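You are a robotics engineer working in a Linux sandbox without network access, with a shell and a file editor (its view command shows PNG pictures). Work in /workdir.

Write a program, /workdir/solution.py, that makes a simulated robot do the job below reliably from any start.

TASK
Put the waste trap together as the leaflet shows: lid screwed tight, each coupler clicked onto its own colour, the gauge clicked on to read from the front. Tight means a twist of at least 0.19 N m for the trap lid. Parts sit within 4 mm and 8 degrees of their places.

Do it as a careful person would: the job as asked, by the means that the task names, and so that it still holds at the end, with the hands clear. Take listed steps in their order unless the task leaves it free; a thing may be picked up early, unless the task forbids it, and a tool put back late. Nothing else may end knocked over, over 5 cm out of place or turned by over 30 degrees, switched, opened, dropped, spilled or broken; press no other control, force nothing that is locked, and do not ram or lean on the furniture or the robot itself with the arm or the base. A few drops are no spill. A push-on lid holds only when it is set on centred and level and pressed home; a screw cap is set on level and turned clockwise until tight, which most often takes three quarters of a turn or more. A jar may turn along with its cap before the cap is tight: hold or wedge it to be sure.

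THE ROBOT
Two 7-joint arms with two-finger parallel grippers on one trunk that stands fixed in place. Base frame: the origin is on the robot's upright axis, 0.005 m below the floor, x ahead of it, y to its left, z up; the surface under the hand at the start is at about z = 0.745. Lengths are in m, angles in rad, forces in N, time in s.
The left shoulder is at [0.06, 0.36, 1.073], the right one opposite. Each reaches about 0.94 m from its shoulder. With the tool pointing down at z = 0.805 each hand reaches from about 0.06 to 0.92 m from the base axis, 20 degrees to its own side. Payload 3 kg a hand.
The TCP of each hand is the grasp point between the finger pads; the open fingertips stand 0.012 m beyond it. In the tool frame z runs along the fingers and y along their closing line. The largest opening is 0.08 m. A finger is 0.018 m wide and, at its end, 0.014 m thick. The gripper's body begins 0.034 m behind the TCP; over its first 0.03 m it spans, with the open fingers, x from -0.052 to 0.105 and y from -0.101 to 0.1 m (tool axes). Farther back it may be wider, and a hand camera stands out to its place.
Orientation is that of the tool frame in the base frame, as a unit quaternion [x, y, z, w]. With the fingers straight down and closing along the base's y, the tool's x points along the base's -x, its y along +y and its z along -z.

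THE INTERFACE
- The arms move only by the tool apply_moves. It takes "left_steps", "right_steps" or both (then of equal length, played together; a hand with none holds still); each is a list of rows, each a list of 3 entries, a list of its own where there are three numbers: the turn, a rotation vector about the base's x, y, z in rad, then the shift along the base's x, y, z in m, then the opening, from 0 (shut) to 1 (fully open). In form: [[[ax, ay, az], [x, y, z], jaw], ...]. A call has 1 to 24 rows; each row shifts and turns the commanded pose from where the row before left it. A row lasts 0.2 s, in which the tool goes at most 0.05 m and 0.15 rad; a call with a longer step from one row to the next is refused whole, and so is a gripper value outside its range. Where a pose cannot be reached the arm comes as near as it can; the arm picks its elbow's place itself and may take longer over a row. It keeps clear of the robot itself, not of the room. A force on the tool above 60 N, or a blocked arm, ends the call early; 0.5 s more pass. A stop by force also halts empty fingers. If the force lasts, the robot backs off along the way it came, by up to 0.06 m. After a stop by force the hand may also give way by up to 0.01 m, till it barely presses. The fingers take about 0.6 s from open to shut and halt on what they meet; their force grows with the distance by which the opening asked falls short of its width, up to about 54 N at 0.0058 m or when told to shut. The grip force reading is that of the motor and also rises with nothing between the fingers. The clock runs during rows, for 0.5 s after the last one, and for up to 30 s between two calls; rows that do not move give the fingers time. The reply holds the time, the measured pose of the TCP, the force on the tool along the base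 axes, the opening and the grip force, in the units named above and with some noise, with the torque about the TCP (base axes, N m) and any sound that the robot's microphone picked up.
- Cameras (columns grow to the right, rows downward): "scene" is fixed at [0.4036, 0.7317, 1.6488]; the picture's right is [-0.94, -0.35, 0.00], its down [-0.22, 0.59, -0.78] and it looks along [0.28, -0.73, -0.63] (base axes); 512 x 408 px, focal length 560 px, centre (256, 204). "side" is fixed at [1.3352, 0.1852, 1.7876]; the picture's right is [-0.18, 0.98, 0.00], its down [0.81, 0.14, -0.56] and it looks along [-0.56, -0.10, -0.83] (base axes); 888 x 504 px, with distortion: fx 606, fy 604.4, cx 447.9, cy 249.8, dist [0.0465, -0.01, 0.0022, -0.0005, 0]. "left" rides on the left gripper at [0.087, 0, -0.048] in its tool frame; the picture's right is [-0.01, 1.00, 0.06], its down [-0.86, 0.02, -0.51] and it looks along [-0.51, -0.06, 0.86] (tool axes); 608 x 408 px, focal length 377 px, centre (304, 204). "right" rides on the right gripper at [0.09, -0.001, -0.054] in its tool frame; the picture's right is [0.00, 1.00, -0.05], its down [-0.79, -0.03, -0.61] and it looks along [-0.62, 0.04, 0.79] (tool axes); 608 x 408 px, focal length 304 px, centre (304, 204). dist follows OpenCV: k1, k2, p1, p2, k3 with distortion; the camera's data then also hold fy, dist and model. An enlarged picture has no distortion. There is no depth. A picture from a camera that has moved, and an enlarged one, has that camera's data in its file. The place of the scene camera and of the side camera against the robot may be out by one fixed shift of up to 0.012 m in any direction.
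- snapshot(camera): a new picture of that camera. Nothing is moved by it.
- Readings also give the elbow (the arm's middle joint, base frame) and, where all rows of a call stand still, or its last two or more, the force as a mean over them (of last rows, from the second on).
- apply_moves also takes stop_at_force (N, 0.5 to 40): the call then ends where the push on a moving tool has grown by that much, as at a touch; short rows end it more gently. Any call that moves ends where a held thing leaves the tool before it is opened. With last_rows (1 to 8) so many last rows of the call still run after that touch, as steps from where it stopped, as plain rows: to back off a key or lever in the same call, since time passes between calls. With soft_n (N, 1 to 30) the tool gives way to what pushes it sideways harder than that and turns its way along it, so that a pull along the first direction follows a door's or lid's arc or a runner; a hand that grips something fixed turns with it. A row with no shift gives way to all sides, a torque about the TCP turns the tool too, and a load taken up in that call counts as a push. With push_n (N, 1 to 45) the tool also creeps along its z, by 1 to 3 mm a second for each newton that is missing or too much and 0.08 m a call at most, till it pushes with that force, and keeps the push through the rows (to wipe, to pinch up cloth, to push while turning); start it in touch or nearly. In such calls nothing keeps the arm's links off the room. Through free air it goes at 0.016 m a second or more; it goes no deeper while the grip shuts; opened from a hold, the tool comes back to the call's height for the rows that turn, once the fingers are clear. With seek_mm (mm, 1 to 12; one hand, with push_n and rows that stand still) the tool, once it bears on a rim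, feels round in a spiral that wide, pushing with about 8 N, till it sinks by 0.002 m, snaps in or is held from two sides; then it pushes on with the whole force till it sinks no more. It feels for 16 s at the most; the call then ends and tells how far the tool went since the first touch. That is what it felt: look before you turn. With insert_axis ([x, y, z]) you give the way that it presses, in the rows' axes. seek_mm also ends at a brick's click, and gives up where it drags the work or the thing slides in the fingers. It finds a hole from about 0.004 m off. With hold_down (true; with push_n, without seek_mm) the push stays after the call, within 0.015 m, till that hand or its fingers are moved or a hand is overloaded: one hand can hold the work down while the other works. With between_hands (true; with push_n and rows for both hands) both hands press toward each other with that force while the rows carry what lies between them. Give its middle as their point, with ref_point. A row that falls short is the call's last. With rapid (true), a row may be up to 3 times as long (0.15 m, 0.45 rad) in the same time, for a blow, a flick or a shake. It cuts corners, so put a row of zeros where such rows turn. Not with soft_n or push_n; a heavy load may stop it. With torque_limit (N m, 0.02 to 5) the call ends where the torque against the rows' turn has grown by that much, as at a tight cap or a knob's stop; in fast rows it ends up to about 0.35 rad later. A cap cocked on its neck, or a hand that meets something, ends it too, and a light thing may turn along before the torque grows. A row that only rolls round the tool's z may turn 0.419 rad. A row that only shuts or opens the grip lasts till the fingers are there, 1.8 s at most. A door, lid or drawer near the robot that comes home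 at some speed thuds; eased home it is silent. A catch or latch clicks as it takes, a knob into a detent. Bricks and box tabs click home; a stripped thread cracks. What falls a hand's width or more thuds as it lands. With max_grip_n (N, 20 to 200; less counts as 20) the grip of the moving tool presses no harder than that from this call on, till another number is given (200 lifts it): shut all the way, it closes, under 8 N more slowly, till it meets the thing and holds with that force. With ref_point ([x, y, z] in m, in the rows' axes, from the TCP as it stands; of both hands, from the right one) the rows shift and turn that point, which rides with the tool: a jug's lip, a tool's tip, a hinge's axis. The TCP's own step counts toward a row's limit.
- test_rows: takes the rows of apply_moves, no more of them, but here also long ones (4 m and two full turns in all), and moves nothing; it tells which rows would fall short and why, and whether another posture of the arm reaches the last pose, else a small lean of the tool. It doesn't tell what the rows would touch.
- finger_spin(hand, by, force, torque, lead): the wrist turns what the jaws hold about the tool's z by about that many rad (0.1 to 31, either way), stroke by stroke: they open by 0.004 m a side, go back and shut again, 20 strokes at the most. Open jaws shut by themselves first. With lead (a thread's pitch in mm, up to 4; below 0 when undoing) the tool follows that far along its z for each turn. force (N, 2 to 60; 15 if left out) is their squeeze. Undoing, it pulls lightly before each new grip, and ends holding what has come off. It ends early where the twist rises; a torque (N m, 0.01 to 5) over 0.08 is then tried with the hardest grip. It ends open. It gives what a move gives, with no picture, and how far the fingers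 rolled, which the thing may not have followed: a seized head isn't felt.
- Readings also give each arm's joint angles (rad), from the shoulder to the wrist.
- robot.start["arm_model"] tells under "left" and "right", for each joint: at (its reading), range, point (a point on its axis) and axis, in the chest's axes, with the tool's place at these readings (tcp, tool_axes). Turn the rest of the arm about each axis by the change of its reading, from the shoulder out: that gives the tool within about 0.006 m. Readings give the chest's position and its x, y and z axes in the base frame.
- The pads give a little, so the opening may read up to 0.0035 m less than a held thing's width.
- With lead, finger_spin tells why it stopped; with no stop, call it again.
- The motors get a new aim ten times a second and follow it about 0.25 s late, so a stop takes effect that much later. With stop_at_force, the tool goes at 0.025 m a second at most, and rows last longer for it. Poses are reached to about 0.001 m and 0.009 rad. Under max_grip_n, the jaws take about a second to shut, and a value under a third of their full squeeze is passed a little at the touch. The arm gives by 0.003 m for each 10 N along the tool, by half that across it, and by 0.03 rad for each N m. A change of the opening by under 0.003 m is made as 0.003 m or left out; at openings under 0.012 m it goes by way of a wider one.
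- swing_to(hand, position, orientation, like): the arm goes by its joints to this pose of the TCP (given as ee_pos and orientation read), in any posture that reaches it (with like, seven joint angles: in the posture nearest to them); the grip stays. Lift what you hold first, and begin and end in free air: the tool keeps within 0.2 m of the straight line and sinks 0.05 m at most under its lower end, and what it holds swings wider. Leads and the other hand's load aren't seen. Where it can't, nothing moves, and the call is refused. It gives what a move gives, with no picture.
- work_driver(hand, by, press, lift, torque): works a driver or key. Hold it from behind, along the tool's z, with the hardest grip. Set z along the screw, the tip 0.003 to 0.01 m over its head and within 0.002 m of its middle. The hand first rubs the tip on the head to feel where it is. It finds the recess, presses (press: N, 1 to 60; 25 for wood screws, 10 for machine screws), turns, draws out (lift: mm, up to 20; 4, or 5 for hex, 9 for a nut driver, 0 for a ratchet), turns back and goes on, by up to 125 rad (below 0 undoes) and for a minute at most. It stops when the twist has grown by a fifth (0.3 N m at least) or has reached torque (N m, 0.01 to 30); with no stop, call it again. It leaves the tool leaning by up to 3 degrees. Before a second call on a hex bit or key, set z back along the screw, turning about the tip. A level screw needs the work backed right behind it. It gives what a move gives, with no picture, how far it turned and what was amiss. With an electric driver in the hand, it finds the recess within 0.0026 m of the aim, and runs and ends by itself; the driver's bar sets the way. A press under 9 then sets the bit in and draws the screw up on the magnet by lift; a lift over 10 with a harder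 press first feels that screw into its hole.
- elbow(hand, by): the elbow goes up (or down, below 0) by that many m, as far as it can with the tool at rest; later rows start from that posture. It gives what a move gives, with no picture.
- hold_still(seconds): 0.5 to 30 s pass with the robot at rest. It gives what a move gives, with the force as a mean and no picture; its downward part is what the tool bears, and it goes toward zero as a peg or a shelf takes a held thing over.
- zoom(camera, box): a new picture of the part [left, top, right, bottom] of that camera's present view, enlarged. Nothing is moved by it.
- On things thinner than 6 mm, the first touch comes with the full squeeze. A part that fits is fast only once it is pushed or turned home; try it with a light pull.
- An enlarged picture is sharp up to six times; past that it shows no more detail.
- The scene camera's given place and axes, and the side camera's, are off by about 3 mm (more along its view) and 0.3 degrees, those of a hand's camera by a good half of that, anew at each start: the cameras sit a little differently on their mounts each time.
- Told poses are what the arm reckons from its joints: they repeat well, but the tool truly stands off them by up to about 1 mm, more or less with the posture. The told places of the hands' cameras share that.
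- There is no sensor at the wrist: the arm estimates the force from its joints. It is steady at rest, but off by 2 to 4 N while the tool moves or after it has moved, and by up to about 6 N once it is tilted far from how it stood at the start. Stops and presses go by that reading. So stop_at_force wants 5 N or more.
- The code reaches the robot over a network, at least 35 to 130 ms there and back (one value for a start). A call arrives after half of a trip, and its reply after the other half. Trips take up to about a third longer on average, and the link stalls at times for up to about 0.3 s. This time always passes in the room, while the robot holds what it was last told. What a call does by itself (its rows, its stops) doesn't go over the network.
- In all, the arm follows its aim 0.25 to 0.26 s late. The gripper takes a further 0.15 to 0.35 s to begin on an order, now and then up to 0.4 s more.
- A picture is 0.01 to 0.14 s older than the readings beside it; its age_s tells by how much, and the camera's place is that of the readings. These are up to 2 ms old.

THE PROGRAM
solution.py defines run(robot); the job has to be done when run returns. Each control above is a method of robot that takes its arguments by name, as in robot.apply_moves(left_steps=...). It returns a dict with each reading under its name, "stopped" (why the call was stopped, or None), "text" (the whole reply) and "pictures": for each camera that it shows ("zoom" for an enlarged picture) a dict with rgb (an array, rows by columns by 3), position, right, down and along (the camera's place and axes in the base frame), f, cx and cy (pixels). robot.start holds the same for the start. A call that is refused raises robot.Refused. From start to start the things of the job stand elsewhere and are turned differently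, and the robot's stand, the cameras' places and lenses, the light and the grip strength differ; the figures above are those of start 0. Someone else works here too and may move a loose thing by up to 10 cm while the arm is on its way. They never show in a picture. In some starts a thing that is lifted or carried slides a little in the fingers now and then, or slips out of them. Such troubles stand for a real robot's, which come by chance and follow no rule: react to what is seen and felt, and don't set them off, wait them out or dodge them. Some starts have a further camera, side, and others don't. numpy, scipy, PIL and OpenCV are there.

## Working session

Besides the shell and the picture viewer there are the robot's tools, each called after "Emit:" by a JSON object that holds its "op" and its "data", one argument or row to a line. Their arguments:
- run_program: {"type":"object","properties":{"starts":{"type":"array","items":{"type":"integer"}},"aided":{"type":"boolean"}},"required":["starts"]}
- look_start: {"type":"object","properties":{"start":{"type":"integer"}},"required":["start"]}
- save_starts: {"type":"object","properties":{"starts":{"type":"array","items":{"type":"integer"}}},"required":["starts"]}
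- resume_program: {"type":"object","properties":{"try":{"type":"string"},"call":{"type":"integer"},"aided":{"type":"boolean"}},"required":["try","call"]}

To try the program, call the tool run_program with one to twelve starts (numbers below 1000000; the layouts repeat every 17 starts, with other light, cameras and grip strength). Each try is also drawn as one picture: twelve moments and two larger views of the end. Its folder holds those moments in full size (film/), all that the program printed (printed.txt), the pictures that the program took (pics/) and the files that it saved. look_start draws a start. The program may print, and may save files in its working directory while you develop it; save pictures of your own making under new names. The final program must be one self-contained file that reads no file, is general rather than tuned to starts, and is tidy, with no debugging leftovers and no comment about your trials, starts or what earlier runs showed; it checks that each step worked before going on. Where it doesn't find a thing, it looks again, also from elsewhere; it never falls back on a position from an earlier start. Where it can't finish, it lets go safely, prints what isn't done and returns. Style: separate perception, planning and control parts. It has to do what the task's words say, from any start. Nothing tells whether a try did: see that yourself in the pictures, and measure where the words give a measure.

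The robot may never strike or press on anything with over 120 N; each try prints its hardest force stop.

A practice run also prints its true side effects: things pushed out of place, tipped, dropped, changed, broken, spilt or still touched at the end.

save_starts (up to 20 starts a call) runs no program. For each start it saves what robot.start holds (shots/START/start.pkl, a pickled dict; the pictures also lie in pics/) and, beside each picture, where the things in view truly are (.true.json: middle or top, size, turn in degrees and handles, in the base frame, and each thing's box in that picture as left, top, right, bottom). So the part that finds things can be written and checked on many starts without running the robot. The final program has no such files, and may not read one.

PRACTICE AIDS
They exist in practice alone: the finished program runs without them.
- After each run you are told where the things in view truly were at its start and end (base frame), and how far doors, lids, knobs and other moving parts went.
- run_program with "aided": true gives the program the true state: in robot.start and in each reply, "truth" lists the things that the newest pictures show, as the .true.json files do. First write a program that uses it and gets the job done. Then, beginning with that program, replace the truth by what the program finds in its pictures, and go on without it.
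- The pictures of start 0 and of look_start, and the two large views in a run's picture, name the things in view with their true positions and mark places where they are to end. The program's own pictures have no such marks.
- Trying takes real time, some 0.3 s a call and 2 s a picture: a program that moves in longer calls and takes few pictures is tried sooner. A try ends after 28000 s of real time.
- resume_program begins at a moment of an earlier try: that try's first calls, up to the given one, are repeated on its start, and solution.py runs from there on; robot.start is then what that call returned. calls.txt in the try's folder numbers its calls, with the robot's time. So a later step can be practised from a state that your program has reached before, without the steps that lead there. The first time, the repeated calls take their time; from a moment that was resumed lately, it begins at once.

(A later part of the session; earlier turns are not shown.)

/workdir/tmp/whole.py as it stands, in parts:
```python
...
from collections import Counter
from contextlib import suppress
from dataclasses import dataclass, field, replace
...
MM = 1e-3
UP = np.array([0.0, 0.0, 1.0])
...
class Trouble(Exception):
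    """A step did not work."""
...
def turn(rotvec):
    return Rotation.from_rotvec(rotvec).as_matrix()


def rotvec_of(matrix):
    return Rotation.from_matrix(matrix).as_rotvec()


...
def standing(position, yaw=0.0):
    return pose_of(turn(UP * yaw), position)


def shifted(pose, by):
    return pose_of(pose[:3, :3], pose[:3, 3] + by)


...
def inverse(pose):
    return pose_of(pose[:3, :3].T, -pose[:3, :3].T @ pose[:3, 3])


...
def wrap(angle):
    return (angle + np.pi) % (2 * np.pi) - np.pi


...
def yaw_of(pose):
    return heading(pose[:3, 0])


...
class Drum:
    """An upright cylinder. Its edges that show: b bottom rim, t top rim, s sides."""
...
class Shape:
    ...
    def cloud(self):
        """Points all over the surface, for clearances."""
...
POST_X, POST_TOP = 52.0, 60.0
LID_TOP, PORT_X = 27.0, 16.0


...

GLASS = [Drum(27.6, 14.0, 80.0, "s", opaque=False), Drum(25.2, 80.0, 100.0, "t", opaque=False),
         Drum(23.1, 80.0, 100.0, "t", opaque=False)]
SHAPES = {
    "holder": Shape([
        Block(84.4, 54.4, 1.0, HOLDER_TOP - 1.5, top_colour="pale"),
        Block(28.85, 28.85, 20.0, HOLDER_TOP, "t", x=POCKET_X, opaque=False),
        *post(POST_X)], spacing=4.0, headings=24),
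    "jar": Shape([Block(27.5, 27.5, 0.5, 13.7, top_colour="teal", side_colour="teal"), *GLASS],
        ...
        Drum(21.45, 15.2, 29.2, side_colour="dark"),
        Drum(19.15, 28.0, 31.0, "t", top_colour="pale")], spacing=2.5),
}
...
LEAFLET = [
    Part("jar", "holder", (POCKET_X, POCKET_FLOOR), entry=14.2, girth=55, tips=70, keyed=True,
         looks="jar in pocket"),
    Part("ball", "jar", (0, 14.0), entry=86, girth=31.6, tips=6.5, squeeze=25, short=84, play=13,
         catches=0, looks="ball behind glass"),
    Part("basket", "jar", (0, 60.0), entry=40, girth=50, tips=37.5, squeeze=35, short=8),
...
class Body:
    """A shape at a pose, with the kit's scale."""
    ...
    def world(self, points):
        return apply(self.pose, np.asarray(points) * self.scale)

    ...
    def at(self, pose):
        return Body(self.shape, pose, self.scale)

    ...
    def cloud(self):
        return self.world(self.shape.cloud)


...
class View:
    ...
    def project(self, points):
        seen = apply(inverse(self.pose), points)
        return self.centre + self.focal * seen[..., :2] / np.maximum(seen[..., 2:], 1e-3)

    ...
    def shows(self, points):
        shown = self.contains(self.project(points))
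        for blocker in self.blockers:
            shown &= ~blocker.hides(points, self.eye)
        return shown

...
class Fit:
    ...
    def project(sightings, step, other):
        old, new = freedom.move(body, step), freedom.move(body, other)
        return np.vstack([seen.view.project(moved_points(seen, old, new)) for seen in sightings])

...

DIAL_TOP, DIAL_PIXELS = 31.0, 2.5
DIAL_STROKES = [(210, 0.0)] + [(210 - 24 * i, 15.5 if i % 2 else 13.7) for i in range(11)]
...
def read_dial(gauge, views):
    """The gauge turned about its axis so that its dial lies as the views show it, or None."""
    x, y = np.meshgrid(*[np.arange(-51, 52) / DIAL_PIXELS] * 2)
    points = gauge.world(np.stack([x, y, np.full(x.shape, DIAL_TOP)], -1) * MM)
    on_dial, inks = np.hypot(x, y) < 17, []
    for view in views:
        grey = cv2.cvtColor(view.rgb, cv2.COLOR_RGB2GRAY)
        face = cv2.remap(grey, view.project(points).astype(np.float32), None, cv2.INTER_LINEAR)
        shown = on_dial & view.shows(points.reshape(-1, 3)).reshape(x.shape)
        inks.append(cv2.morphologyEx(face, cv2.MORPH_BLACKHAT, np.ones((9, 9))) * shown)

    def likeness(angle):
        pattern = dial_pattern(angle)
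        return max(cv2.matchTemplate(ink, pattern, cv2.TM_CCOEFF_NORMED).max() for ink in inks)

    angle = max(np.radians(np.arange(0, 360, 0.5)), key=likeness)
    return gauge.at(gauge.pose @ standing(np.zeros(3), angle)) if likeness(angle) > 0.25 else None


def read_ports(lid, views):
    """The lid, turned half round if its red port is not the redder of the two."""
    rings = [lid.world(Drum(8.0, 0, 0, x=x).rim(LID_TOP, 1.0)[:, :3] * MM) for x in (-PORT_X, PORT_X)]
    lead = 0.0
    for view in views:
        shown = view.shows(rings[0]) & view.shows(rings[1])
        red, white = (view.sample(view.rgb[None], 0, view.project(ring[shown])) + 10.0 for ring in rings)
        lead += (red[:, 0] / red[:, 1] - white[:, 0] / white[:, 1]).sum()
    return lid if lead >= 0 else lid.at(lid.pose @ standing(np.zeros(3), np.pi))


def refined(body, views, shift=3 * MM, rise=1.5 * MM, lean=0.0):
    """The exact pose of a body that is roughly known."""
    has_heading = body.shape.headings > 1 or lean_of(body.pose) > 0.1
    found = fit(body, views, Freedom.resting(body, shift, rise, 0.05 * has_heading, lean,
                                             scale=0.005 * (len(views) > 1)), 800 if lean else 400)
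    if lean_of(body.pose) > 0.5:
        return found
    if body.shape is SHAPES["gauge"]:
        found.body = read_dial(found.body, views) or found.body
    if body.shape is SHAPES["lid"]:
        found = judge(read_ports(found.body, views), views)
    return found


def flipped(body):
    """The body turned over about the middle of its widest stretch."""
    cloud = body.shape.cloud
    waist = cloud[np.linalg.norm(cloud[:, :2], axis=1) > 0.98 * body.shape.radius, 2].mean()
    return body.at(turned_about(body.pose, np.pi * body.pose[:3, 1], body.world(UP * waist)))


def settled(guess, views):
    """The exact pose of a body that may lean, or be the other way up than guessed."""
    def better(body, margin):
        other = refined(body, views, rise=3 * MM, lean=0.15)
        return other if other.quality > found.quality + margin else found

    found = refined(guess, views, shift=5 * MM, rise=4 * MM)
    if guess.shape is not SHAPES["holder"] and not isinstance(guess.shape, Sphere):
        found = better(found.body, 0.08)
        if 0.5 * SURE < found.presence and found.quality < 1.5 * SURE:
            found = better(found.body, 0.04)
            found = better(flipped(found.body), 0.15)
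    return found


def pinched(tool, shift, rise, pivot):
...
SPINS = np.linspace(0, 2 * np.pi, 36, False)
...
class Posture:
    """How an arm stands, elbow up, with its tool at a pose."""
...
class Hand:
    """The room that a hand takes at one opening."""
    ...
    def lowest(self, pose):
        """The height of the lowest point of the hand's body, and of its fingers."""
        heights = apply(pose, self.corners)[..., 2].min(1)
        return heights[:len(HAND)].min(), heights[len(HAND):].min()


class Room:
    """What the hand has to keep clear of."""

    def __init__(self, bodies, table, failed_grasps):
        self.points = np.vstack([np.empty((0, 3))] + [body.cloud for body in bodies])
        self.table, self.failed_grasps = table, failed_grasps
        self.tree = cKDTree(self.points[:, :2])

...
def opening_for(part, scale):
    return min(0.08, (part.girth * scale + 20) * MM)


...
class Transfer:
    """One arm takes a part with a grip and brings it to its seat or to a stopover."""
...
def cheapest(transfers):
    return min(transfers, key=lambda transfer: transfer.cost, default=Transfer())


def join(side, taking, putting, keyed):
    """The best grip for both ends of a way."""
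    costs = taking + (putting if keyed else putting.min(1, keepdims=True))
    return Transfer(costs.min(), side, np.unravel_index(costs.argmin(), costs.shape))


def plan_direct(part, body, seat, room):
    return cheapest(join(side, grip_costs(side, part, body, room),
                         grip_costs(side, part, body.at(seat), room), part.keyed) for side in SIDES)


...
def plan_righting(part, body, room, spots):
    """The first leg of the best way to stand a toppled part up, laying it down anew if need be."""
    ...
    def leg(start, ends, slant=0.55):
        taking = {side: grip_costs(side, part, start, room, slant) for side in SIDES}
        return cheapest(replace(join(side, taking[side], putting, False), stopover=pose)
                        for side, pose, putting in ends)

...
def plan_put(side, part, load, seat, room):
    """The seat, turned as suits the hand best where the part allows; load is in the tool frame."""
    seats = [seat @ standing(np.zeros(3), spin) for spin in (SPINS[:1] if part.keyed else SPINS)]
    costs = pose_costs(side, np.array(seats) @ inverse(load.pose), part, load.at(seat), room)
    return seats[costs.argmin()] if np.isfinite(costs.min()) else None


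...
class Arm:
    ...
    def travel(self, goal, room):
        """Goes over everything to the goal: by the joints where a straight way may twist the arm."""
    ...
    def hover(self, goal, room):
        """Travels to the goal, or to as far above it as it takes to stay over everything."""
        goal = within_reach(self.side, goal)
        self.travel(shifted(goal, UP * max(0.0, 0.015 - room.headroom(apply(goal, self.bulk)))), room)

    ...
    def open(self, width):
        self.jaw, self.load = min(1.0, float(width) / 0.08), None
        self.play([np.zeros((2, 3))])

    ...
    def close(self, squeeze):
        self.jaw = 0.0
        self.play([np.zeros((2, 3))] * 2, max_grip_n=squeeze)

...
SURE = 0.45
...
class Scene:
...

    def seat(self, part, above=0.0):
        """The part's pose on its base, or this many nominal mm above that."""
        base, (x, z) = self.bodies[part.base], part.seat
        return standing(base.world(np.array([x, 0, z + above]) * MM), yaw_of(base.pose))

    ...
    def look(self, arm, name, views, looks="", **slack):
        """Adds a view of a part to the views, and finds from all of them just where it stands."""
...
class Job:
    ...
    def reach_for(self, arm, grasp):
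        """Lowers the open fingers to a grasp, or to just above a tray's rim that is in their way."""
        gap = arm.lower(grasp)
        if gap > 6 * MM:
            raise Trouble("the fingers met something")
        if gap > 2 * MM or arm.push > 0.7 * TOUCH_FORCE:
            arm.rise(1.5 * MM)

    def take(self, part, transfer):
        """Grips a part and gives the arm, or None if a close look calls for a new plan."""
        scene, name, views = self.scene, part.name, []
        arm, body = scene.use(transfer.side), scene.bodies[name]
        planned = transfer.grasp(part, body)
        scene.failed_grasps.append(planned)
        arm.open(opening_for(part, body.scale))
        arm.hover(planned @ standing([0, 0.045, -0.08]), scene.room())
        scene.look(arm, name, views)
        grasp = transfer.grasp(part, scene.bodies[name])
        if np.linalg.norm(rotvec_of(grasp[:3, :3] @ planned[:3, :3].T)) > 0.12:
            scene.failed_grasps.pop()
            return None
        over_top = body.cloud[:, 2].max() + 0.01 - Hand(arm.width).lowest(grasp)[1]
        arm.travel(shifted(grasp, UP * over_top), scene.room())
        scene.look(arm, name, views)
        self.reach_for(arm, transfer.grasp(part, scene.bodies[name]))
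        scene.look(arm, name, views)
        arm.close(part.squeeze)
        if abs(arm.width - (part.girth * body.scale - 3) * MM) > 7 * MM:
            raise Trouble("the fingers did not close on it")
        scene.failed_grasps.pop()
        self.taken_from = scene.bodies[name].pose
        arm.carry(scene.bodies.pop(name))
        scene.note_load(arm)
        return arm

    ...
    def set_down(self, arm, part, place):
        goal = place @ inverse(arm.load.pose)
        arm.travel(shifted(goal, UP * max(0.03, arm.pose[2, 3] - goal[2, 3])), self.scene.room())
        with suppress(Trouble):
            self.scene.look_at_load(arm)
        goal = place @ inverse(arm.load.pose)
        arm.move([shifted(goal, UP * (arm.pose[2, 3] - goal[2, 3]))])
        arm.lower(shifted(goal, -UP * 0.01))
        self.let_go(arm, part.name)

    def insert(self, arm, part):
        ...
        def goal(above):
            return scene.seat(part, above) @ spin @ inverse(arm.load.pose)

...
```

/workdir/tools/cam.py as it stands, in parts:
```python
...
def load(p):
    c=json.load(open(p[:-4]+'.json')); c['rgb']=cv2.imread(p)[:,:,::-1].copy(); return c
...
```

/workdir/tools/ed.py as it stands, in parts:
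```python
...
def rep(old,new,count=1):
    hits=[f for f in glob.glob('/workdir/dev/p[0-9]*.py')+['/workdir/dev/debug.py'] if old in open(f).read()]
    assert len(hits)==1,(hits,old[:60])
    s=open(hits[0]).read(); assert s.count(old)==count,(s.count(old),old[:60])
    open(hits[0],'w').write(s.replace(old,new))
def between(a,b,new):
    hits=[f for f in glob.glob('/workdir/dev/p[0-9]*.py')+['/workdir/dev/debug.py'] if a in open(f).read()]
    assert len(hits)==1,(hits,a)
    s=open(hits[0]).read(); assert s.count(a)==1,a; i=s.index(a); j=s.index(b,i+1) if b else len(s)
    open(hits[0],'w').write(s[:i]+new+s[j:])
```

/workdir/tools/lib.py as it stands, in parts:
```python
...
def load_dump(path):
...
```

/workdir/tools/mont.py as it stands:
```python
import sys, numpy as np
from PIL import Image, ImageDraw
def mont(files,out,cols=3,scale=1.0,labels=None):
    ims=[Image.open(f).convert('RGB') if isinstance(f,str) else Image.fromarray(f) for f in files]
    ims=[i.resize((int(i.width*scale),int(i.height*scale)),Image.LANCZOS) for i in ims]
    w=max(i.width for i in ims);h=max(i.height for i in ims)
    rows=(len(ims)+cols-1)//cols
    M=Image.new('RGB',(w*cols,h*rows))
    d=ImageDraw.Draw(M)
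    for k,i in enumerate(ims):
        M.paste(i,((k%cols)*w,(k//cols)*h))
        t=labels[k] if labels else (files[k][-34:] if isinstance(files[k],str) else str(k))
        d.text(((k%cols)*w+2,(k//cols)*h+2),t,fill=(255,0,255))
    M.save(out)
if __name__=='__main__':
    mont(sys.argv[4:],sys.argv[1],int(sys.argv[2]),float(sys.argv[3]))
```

```bash
cd /workdir && cat tools/lib.py tools/ed.py; ls runs/038_start127/*.pkl | head -40; cat tmp/u3.py
```

```text
import sys,pickle,time,glob
sys.path.insert(0,'/workdir/tools')
from mont import mont
src=''.join(open(f).read() for f in sorted(glob.glob('/workdir/dev/p[0-9]*.py')))
open('/workdir/tmp/whole.py','w').write(src)
sys.path.insert(0,'/workdir/tmp')
from whole import *
import whole
np.set_printoptions(precision=4,suppress=True,linewidth=160)
NAMES={'waste trap holder':'holder','waste jar':'jar','float ball':'ball','strainer basket':'basket','pleated filter':'filter','trap lid':'lid','red':'red coupler','white':'white coupler','vacuum gauge':'gauge'}
def draw(view,bodies,edges=False,k=1):
    g=view.rgb.copy()
    if edges: p=view.edges[0]; g[p[:,1],p[:,0]]=(255,255,0)
    g=cv2.resize(g,None,fx=k,fy=k)
    for b in bodies:
        s=Sighting(b,view)
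        if not len(s.points): continue
        ok=s.edge_agreement(s.points,0.7*MM)>0.25
        for u,o in zip(view.project(s.points),ok): cv2.circle(g,tuple(np.round(((u+.5)*k-.5)*16).astype(int)),20,(0,255,0) if o else (255,0,255),-1,cv2.LINE_AA,4)
    return g
def dataset(path):
    D,T=pickle.load(open(path,'rb')); M={h:Mount() for h in('left','right')}; V={}
    for d in D:
        v=View(d['pic'],M[d['hand']],[Body(Shape(finger_blocks(d['w'])),pose_of(d['R'],d['p']))]); v.hand=d['hand']
        V.setdefault(NAMES.get(d['tag'],d['tag']),[]).append(v)
    C=sorted([k for k in T if isinstance(k,tuple)],key=lambda k:k[1])
    if C: T['white'],T['red']=T[C[0]],T[C[-1]]
    s=T['waste trap holder']['size'][0]/0.170
    B={NAMES[n]:Body(SHAPES[NAMES[n]],standing(np.array(t['centre'])-s*SHAPES[NAMES[n]].middle,np.radians(t['yaw'])),s) for n,t in T.items() if n in NAMES}
    return V,B,M
TN={'holder':'waste trap holder','jar':'waste jar','ball':'float ball','basket':'strainer basket','filter':'pleated filter','lid':'trap lid','red coupler':'hose coupler','white coupler':'hose coupler','gauge':'vacuum gauge'}
def load_dump(path):
    d=pickle.load(open(path,'rb')); n,pose,s=d['body']; V=[]
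    for rgb,p,f,c,bl in d['views']:
        B=[]
        for m,bp,bs,y in bl:
            B.append(Body(SHAPES[m],bp,bs) if m!='?' else Body(Shape(finger_blocks(2*(abs(y)-7.5)*MM)),bp))
        V.append(View(dict(rgb=rgb,right=p[:3,0],down=p[:3,1],along=p[:3,2],position=p[:3,3],f=f,cx=c[0]+.5,cy=c[1]+.5),Mount(),B))
    b=Body(SHAPES[n],pose,s)
    base={'jar in pocket':'jar','ball behind glass':'ball','filter top':'filter'}.get(n,n)
    ts=[t for t in d['truth'] if t['name']==TN[base]]
    t=min(ts,key=lambda t:np.linalg.norm(b.middle-t['centre'])) if ts else None
    return n,b,V,t,d
import glob
def rep(old,new,count=1):
    hits=[f for f in glob.glob('/workdir/dev/p[0-9]*.py')+['/workdir/dev/debug.py'] if old in open(f).read()]
    assert len(hits)==1,(hits,old[:60])
    s=open(hits[0]).read(); assert s.count(old)==count,(s.count(old),old[:60])
    open(hits[0],'w').write(s.replace(old,new))
def between(a,b,new):
    hits=[f for f in glob.glob('/workdir/dev/p[0-9]*.py')+['/workdir/dev/debug.py'] if a in open(f).read()]
    assert len(hits)==1,(hits,a)
    s=open(hits[0]).read(); assert s.count(a)==1,a; i=s.index(a); j=s.index(b,i+1) if b else len(s)
    open(hits[0],'w').write(s[:i]+new+s[j:])
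runs/038_start127/d0315_insp.pkl
runs/038_start127/d0320_gauge.pkl
runs/038_start127/d0332_insp.pkl
runs/038_start127/d0336_search2.pkl
runs/038_start127/d0345_insp.pkl
runs/038_start127/d0353_insp.pkl
runs/038_start127/d0361_insp.pkl
runs/038_start127/d0369_insp.pkl
runs/038_start127/d0377_insp.pkl
runs/038_start127/d0385_insp.pkl
runs/038_start127/d0393_insp.pkl
runs/038_start127/d0402_search4.pkl
runs/038_start127/d0410_insp.pkl
runs/038_start127/d0447_insp.pkl
runs/038_start127/d0460_insp.pkl
runs/038_start127/d0497_insp.pkl
runs/038_start127/d0510_insp.pkl
runs/038_start127/d0547_insp.pkl
runs/038_start127/d0560_insp.pkl
runs/038_start127/d0581_load.pkl
runs/038_start127/d0597_insp.pkl
runs/038_start127/d0610_insp.pkl
runs/038_start127/d0647_insp.pkl
runs/038_start127/d0660_insp.pkl
runs/038_start127/d0697_insp.pkl
runs/038_start127/d0710_insp.pkl
runs/038_start127/d0747_insp.pkl
runs/038_start127/d0760_insp.pkl
runs/038_start127/d0797_insp.pkl
runs/038_start127/d0810_insp.pkl
runs/038_start127/d0847_insp.pkl
runs/038_start127/d0860_insp.pkl
runs/038_start127/s0336.pkl
runs/038_start127/s0402.pkl
import sys; sys.path.insert(0,'/workdir/tools'); sys.path.insert(0,'/workdir/tmp')
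from t3 import *
rng=np.random.default_rng(int(sys.argv[1]))
for trial in range(int(sys.argv[2])):
    s=rng.integers(17); B=layout(s); table=B['holder'].pose[2,3]; B0=list(B.values()); k=[0,2,3,4,5,7][trial%6]
    for p in LEAFLET[:k]:
        base=B[p.base]; B[p.name]=B[p.name].at(pose_of(base.pose[:3,:3],base.world(np.array([p.seat[0],0,p.seat[1]])*MM)))
    p=LEAFLET[k]; lean=rng.choice({'jar':[90],'basket':[85,85,180],'filter':[90,90,180],'lid':[90,163],'red coupler':[90],'gauge':[54,90,180]}[p.name])
    b=B[p.name].resting(np.array([*B[p.name].middle[:2],table+0.004]),np.radians(lean),rng.uniform(0,6.28))
    room=Room([b for n,b in B.items() if n!=p.name],table,[]); sp=[]; t0=time.time()
    for m,q in itertools.product((0.05,0.025),spots_between([b.middle for b in B0],table+0.004)):
        if room.tree.query(q[:2])[0]>b.shape.radius+m and all(np.linalg.norm(q-o)>0.05 for o in sp): sp.append(q)
    sp=sorted(sp,key=farthest_reach)[:10]
    t=plan_righting(p,b,room,sp)
    print(s,p.name,lean,len(sp),'cost %.1f'%t.cost,t.side,'tilt %.1f'%TILTS[t.grip[0]] if t.grip else '','to %.0f'%np.degrees(lean_of(t.stopover)) if t.grip else '','t%.0f'%(time.time()-t0),flush=True)
    if np.isinf(t.cost):
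        for side in SIDES:
            c=grip_costs(side,p,b,room).min(1); print('   take',side,TILTS[np.isfinite(c)].round(1),'free',TILTS[np.isfinite(grip_costs(side,p,b,Room([B['holder']],table,[])).min(1))].round(1)[[0,-1]] if np.isfinite(grip_costs(side,p,b,Room([B['holder']],table,[])).min()) else None,b.middle[:2].round(2))
```

```bash
cd /workdir && cat > tmp/w1.py <<'EOF'
import sys; sys.path.insert(0,'/workdir/tools')
from lib import *
n,b,V,t,d=load_dump('runs/038_start127/d0410_insp.pkl')
bodies,table=pickle.load(open('runs/038_start127/s0402.pkl','rb'))
B={k:Body(SHAPES[k],p,s) for k,(p,s) in bodies.items()}
g=settled(b,V).body; part=LEAFLET[-1]
room=Room([x for k,x in B.items() if k!='gauge'],table,[])
tr=plan_righting(part,g,room,[np.array([0.7335,-0.0441,table+0.004]),np.array([0.66,0.015,table+0.004])])
grasp=tr.grasp(part,g); goal=tr.stopover@inverse(g.pose)@grasp
print(tr.cost,tr.side,tr.grip,'goal z axis',goal[:3,2],'y axis',goal[:3,1],'spare',Posture(tr.side,goal).spare)
EOF
python3 tmp/w1.py
python3 - <<'EOF'
import sys; sys.path.insert(0,'/workdir/tools')
from ed import *
between('def join(','def plan_direct','''def join(side, taking, putting, keyed, stopover=None):
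    """The best grip for both ends of a way; unless keyed, the part may end spun about its axis."""
    costs = taking + (putting if keyed else putting.min(1, keepdims=True))
    tilt, spin = np.unravel_index(costs.argmin(), costs.shape)
    if stopover is not None and not keyed:
        stopover = spun(stopover, SPINS[putting[tilt].argmin()] - SPINS[spin])
    return Transfer(costs.min(), side, (tilt, spin), stopover)


''')
rep('''        return cheapest(replace(join(side, taking[side], putting, False), stopover=pose)
                        for side, pose, putting in ends)''','''        return cheapest(join(side, taking[side], putting, False, pose) for side, pose, putting in ends)''')
rep('''def shifted(pose, by):''','''def spun(pose, angle):
    """The pose turned about its own z axis."""
    return pose @ standing(np.zeros(3), angle)


def shifted(pose, by):''')
rep('gauge.at(gauge.pose @ standing(np.zeros(3), angle))','gauge.at(spun(gauge.pose, angle))')
rep('lid.at(lid.pose @ standing(np.zeros(3), np.pi))','lid.at(spun(lid.pose, np.pi))')
rep('seat @ standing(np.zeros(3), spin) for','spun(seat, spin) for')
EOF
python3 tmp/w1.py
```

```text
0.498644895244014 left (np.int64(35), np.int64(11)) goal z axis [-0.027   0.4382 -0.8985] y axis [-0.979   0.1703  0.1125] spare -inf
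0.498644895244014 left (np.int64(35), np.int64(11)) goal z axis [ 0.2393 -0.1382 -0.9611] y axis [0.5   0.866 0.   ] spare 0.14791385289695735
```

```bash
cd /workdir && cat tools/mont.py; ls runs/038_start120/*.pkl runs/037_start2*/d*insp.pkl | wc -l; python3 - <<'EOF'
import sys; sys.path.insert(0,'/workdir/tools')
from lib import *
out=[]
for f in sorted(glob.glob('runs/03[3-8]_*/d*insp.pkl')):
    d=pickle.load(open(f,'rb'))
    if d['body'][0] in('jar','jar in pocket'):
        t=[t for t in d['truth'] if t['name']=='waste jar']
        print(f,d['body'][0],[(x['yaw'],x['tilt']) for x in t])
EOF
grep -h "waste jar" -A0 /dev/null; python3 - <<'EOF'
import json,glob
r=[]
for d in sorted(glob.glob('/workdir/shots/*')):
    y={}
    for f in glob.glob(d+'/pics/*.true.json'):
        j=json.load(open(f)); j=j if isinstance(j,list) else j.get('things',j)
        for t in j:
            y[t['name']]=t.get('yaw')
    if 'waste jar' in y and 'waste trap holder' in y: r.append((y['waste jar'],y['waste trap holder']))
print(len(r),min(a for a,b in r),max(a for a,b in r),min(a-b for a,b in r),max(a-b for a,b in r))
EOF
```

```text
import sys, numpy as np
from PIL import Image, ImageDraw
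def mont(files,out,cols=3,scale=1.0,labels=None):
    ims=[Image.open(f).convert('RGB') if isinstance(f,str) else Image.fromarray(f) for f in files]
    ims=[i.resize((int(i.width*scale),int(i.height*scale)),Image.LANCZOS) for i in ims]
    w=max(i.width for i in ims);h=max(i.height for i in ims)
    rows=(len(ims)+cols-1)//cols
    M=Image.new('RGB',(w*cols,h*rows))
    d=ImageDraw.Draw(M)
    for k,i in enumerate(ims):
        M.paste(i,((k%cols)*w,(k//cols)*h))
        t=labels[k] if labels else (files[k][-34:] if isinstance(files[k],str) else str(k))
        d.text(((k%cols)*w+2,(k//cols)*h+2),t,fill=(255,0,255))
    M.save(out)
if __name__=='__main__':
    mont(sys.argv[4:],sys.argv[1],int(sys.argv[2]),float(sys.argv[3]))
97
runs/033_start105/d0072_insp.pkl jar [(7.0, 90)]
runs/033_start107/d0064_insp.pkl jar [(-85.0, 0)]
runs/033_start114/d0076_insp.pkl jar [(-100.0, 0)]
runs/033_start115/d0095_insp.pkl jar [(-88.0, 0)]
runs/037_start200/d0327_insp.pkl jar [(-78.0, 0)]
runs/037_start201/d0194_insp.pkl jar [(-94.0, 100)]
runs/037_start201/d0207_insp.pkl jar [(-94.0, 100)]
runs/037_start201/d0215_insp.pkl jar [(-94.0, 100)]
runs/037_start201/d0229_insp.pkl jar [(-94.0, 100)]
runs/037_start201/d0234_insp.pkl jar [(-94.0, 100)]
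runs/037_start201/d0250_insp.pkl jar [(-94.0, 100)]
runs/037_start201/d0258_insp.pkl jar [(-94.0, 100)]
runs/037_start201/d0266_insp.pkl jar [(-94.0, 100)]
runs/037_start202/d0098_insp.pkl jar [(-76.0, 0)]
runs/037_start203/d0145_insp.pkl jar [(-110.0, 15)]
runs/037_start203/d0154_insp.pkl jar [(-110.0, 15)]
runs/037_start203/d0163_insp.pkl jar [(-110.0, 15)]
runs/037_start203/d0172_insp.pkl jar [(-110.0, 15)]
runs/037_start203/d0181_insp.pkl jar [(-110.0, 15)]
runs/037_start203/d0197_insp.pkl jar [(-110.0, 15)]
runs/037_start203/d0234_insp.pkl jar [(150.0, 0)]
runs/037_start206/d0111_insp.pkl jar [(-79.0, 0)]
runs/037_start243/d0110_insp.pkl jar [(-85.0, 0)]
runs/037_start244/d0062_insp.pkl jar [(-76.0, 0)]
runs/038_start117/d0067_insp.pkl jar [(-75.0, 0)]
runs/038_start119/d0073_insp.pkl jar [(-70.0, 0)]
runs/038_start120/d0074_insp.pkl jar [(-179.0, 0)]
runs/038_start120/d0083_insp.pkl jar [(-179.0, 0)]
runs/038_start120/d0092_insp.pkl jar [(-179.0, 0)]
runs/038_start120/d0101_insp.pkl jar [(-179.0, 0)]
runs/038_start120/d0110_insp.pkl jar [(-179.0, 0)]
runs/038_start120/d0119_insp.pkl jar [(-179.0, 0)]
runs/038_start120/d0128_insp.pkl jar [(-179.0, 0)]
runs/038_start120/d0145_insp.pkl jar [(-179.0, 0)]
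runs/038_start122/d0067_insp.pkl jar [(-98.0, 0)]
82 -102.0 -73.0 -32.0 27.0
```

```bash
cd /workdir && cat > tmp/w2.py <<'EOF'
import sys; sys.path.insert(0,'/workdir/tools')
from lib import *
ims=[]
for f in ['runs/033_start107/d0064_insp.pkl','runs/038_start117/d0067_insp.pkl','runs/038_start120/d0145_insp.pkl']:
    n,b,V,t,d=load_dump(f); ims+=[v.rgb for v in V]
mont(ims,'tmp/a.png',4,0.7)
EOF
python3 tmp/w2.py
```

```text
(no output)
```

View /workdir/tmp/a.png

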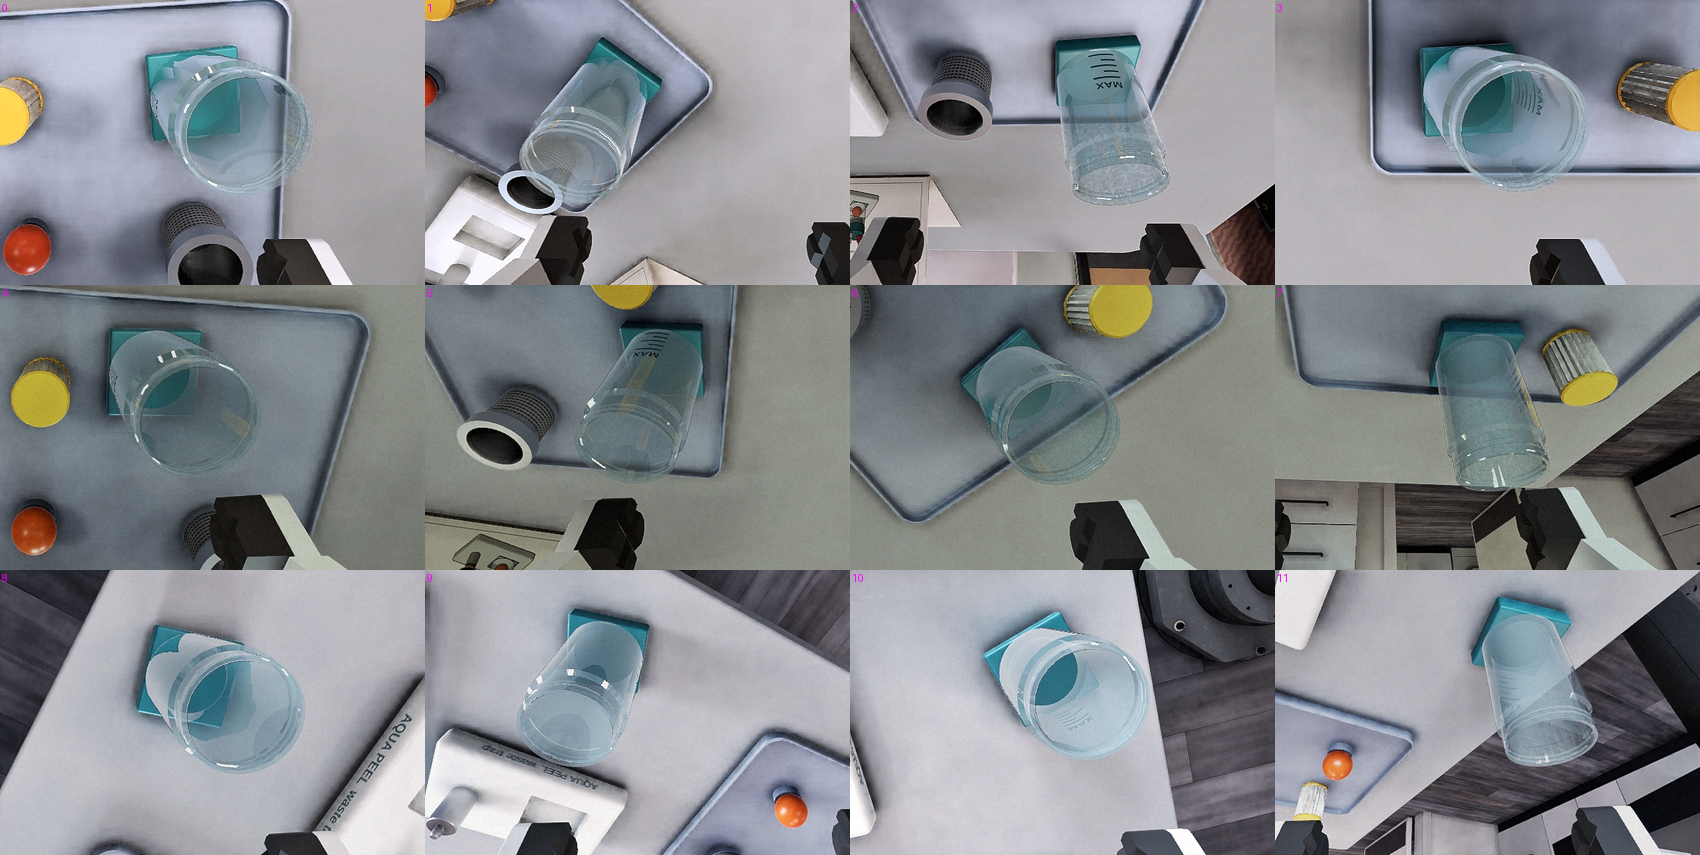

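```bash
cd /workdir && cat > tmp/w2.py <<'EOF'
import sys; sys.path.insert(0,'/workdir/tools')
from lib import *
ims=[]
for f in ['runs/033_start107/d0064_insp.pkl','runs/038_start117/d0067_insp.pkl','runs/038_start120/d0145_insp.pkl']:
    n,b,V,t,d=load_dump(f); j=settled(b,V).body
    k=round(wrap(np.radians(t['yaw'])-yaw_of(j.pose))/(np.pi/2)); j=j.at(spun(j.pose,k*np.pi/2))
    u,z=np.meshgrid(np.arange(-25,25,0.2),np.arange(70,10,-0.2)); a=u/27.6-np.pi/2
    P=j.world(np.stack([27.6*np.cos(a),27.6*np.sin(a),z],-1)*MM)
    for v in V:
        g=cv2.remap(v.rgb,v.project(P).astype(np.float32),None,cv2.INTER_LINEAR)
        g[::50,:6]=(255,0,0); g[:6,::25]=(255,0,0); ims.append(g)
mont(ims,'tmp/a.png',6,1)
EOF
python3 tmp/w2.py
```

```text
(no output)
```

View /workdir/tmp/a.png

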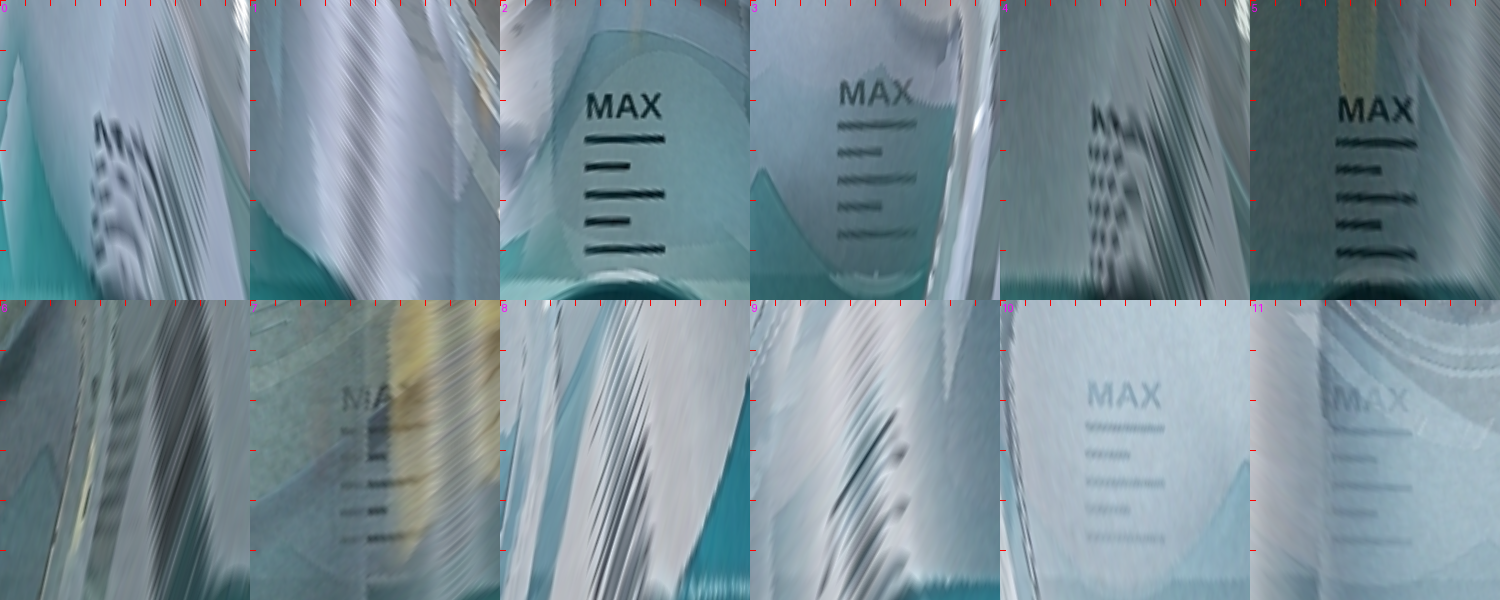

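```bash
cd /workdir && python3 - <<'EOF'
import sys; sys.path.insert(0,'/workdir/tools')
from ed import *
between('DIAL_TOP, DIAL_PIXELS','def read_ports','''PRINT_PIXELS = 2.5
DIAL_STROKES = [(210, 0.0)] + [(210 - 24 * i, 15.5 if i % 2 else 13.7) for i in range(11)]
SCALE_BARS = [(20.8 + 5.5 * i, 1.0 if i % 2 else 8.0) for i in range(5)]


def ink_at(points, view):
    """How much darker than its surroundings the picture is, at each point of a grid."""
    grey = cv2.cvtColor(view.rgb, cv2.COLOR_RGB2GRAY)
    face = cv2.remap(grey, view.project(points).astype(np.float32), None, cv2.INTER_LINEAR)
    shown = view.shows(points.reshape(-1, 3)).reshape(face.shape)
    return cv2.morphologyEx(face, cv2.MORPH_BLACKHAT, np.ones((9, 9))) * shown


def likeness(pattern, inks):
    """How well the best of the inks matches a printed pattern."""
    pattern = cv2.GaussianBlur(pattern, (0, 0), 0.7)
    return max(cv2.matchTemplate(ink, pattern, cv2.TM_CCOEFF_NORMED).max() for ink in inks)


def dial_pattern(angle):
    """The needle and the ticks of a dial that is turned by this angle."""
    pattern = np.zeros((93, 93), np.uint8)
    for degrees, inner in DIAL_STROKES:
        way = turn(UP * (angle + np.radians(degrees)))[:2, 0] * PRINT_PIXELS
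        ends = [np.round(16 * (46 + radius * way)).astype(int).tolist() for radius in (inner, 17.5)]
        cv2.line(pattern, *ends, 255, 2, cv2.LINE_AA, 4)
    return pattern


def read_dial(gauge, views):
    """The gauge, turned about its axis so that its dial lies as the views show it."""
    x, y = np.meshgrid(*[np.arange(-51, 52) / PRINT_PIXELS] * 2)
    face = gauge.world(np.stack([x, y, np.full(x.shape, DIAL_TOP)], -1) * MM)
    inks = [ink_at(face, view) * (np.hypot(x, y) < 17) for view in views]
    best, angle = max((likeness(dial_pattern(angle), inks), angle)
                      for angle in np.radians(np.arange(0, 360, 0.5)))
    return gauge.at(spun(gauge.pose, angle)) if best > 0.25 else gauge


def read_scale(jar, views):
    """The jar, turned by quarters so that the scale on its wall is where the views show it."""
    arc, z = np.meshgrid(np.arange(-13, 13, 1 / PRINT_PIXELS), np.arange(14, 50, 1 / PRINT_PIXELS))
    wall = np.stack([JAR_RADIUS * np.sin(arc / JAR_RADIUS), -JAR_RADIUS * np.cos(arc / JAR_RADIUS), z], -1)
    bars = sum((abs(z - level) < 0.8) & (arc > -8) & (arc < end) for level, end in SCALE_BARS)
    pattern = np.uint8(255 * bars[10:-10, 6:-6])
    turns = [jar.at(spun(jar.pose, quarters * np.pi / 2)) for quarters in range(4)]
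    scores = [likeness(pattern, [ink_at(each.world(wall * MM), view) for view in views]) for each in turns]
    return turns[np.argmax(scores)] if max(scores) > 0.45 else jar


''')
rep('found.body = read_dial(found.body, views) or found.body','found.body = read_dial(found.body, views)')
rep('LID_TOP, PORT_X = 27.0, 16.0','LID_TOP, PORT_X = 27.0, 16.0\nJAR_RADIUS, DIAL_TOP = 27.6, 31.0')
rep('GLASS = [Drum(27.6,','GLASS = [Drum(JAR_RADIUS,')
rep('Drum(19.15, 28.0, 31.0,','Drum(19.15, 28.0, DIAL_TOP,')
rep('''            found = better(flipped(found.body), 0.15)
''','''            found = better(flipped(found.body), 0.15)
    if guess.shape is SHAPES["jar"]:
        found.body = read_scale(found.body, views)
''')
EOF
cat > tmp/w3.py <<'EOF'
import sys; sys.path.insert(0,'/workdir/tools')
from lib import *
S=[]; old=whole.likeness
def lk(p,i): r=old(p,i); S.append(r); return r
whole.likeness=lk
for f in sorted(glob.glob('runs/03[3-8]_*/d*insp.pkl')):
    if pickle.load(open(f,'rb'))['body'][0]!='jar': continue
    n,b,V,t,d=load_dump(f); S.clear(); j=settled(b,V)
    if j.presence>SURE: print(f,'%.2f'%j.quality,np.round(S,2),'dy %.0f'%np.degrees(wrap(yaw_of(j.body.pose)-np.radians(t['yaw']))),t['tilt'])
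EOF
python3 tmp/w3.py
```

```text
runs/033_start105/d0072_insp.pkl 0.74 [0.1  0.14 0.82 0.17] dy 57 90
runs/033_start107/d0064_insp.pkl 0.76 [0.95 0.13 0.09 0.07] dy -0 0
runs/033_start114/d0076_insp.pkl 0.76 [0.94 0.14 0.08 0.16] dy 0 0
runs/033_start115/d0095_insp.pkl 0.71 [0.96 0.08 0.11 0.15] dy 0 0
runs/037_start200/d0327_insp.pkl 0.77 [0.94 0.23 0.15 0.18] dy -0 0Traceback (most recent call last):
  File "/workdir/tmp/w3.py", line 8, in <module>
    n,b,V,t,d=load_dump(f); S.clear(); j=settled(b,V)
                                         ~~~~~~~^^^^^
  File "/workdir/tmp/whole.py", line 880, in settled
    found.body = read_scale(found.body, views)
                 ~~~~~~~~~~^^^^^^^^^^^^^^^^^^^
  File "/workdir/tmp/whole.py", line 831, in read_scale
    scores = [likeness(pattern, [ink_at(each.world(wall * MM), view) for view in views]) for each in turns]
              ~~~~~~~~^^^^^^^^^^^^^^^^^^^^^^^^^^^^^^^^^^^^^^^^^^^^^^^^^^^^^^^^^^^^^^^^^^
  File "/workdir/tmp/w3.py", line 4, in lk
    def lk(p,i): r=old(p,i); S.append(r); return r
                   ~~~^^^^^
  File "/workdir/tmp/whole.py", line 801, in likeness
    return max(cv2.matchTemplate(ink, pattern, cv2.TM_CCOEFF_NORMED).max() for ink in inks)
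ValueError: max() iterable argument is empty
```

```bash
cd /workdir && python3 - <<'EOF'
import sys; sys.path.insert(0,'/workdir/tools')
from ed import *
rep('''    return max(cv2.matchTemplate(ink, pattern, cv2.TM_CCOEFF_NORMED).max() for ink in inks)''',
'''    return max((cv2.matchTemplate(ink, pattern, cv2.TM_CCOEFF_NORMED).max() for ink in inks), default=0)''')
# failed poses
rep('from contextlib import suppress','from contextlib import contextmanager, suppress')
rep('''    def seat(self, part, above=0.0):''','''    @contextmanager
    def trying(self, pose):
        """Keeps a tool pose in mind as one that failed, unless the block runs through."""
        self.failed_poses.append(pose)
        yield
        self.failed_poses.pop()

    def seat(self, part, above=0.0):''')
between('''        scene.failed_grasps.append(planned)''','''        self.taken_from = scene.bodies[name].pose''','''        with scene.trying(planned):
            arm.open(opening_for(part, body.scale))
            arm.hover(planned @ standing([0, 0.045, -0.08]), scene.room())
            scene.look(arm, name, views)
            grasp = transfer.grasp(part, scene.bodies[name])
            if np.linalg.norm(rotvec_of(grasp[:3, :3] @ planned[:3, :3].T)) > 0.12:
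                return None
            over_top = body.cloud[:, 2].max() + 0.01 - Hand(arm.width).lowest(grasp)[1]
            arm.travel(shifted(grasp, UP * over_top), scene.room())
            scene.look(arm, name, views)
            self.reach_for(arm, transfer.grasp(part, scene.bodies[name]))
            scene.look(arm, name, views)
            arm.close(part.squeeze)
            if abs(arm.width - (part.girth * body.scale - 3) * MM) > 7 * MM:
                raise Trouble("the fingers did not close on it")
''')
rep('''        arm.travel(shifted(goal, UP * max(0.03, arm.pose[2, 3] - goal[2, 3])), self.scene.room())
''','''        with self.scene.trying(goal):
            arm.travel(shifted(goal, UP * max(0.03, arm.pose[2, 3] - goal[2, 3])), self.scene.room())
''')
EOF
sed -i 's/failed_grasps/failed_poses/g' dev/p*.py; python3 tmp/w3.py; ls runs/03[3-8]_*/d*search*.pkl | wc -l
```

```text
runs/033_start105/d0072_insp.pkl 0.74 [0.1  0.14 0.82 0.17] dy 57 90
runs/033_start107/d0064_insp.pkl 0.76 [0.95 0.13 0.09 0.07] dy -0 0
runs/033_start114/d0076_insp.pkl 0.76 [0.94 0.14 0.08 0.16] dy 0 0
runs/033_start115/d0095_insp.pkl 0.71 [0.96 0.08 0.11 0.15] dy 0 0
runs/037_start200/d0327_insp.pkl 0.77 [0.94 0.23 0.15 0.18] dy -0 0
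runs/037_start201/d0234_insp.pkl 0.46 [0.14 0.08 0.08 0.09] dy 110 100
runs/037_start202/d0098_insp.pkl 0.70 [0.94 0.13 0.2  0.11] dy 1 0
runs/037_start203/d0197_insp.pkl 0.72 [0.97 0.17 0.08 0.18] dy 0 15
runs/037_start203/d0234_insp.pkl 0.75 [0.83 0.16 0.12 0.2 ] dy -1 0
runs/037_start206/d0111_insp.pkl 0.80 [0.94 0.16 0.2  0.17] dy 0 0
runs/037_start243/d0110_insp.pkl 0.77 [0.96 0.15 0.19 0.11] dy 0 0
runs/037_start244/d0062_insp.pkl 0.76 [0.94 0.24 0.17 0.08] dy 0 0
runs/038_start117/d0067_insp.pkl 0.72 [0.94 0.13 0.1  0.15] dy 1 0
runs/038_start119/d0073_insp.pkl 0.77 [0.89 0.12 0.13 0.13] dy 0 0
runs/038_start120/d0145_insp.pkl 0.79 [0.16 0.18 0.17 0.87] dy 0 0
runs/038_start122/d0067_insp.pkl 0.75 [0.92 0.17 0.08 0.18] dy 0 0
67
```

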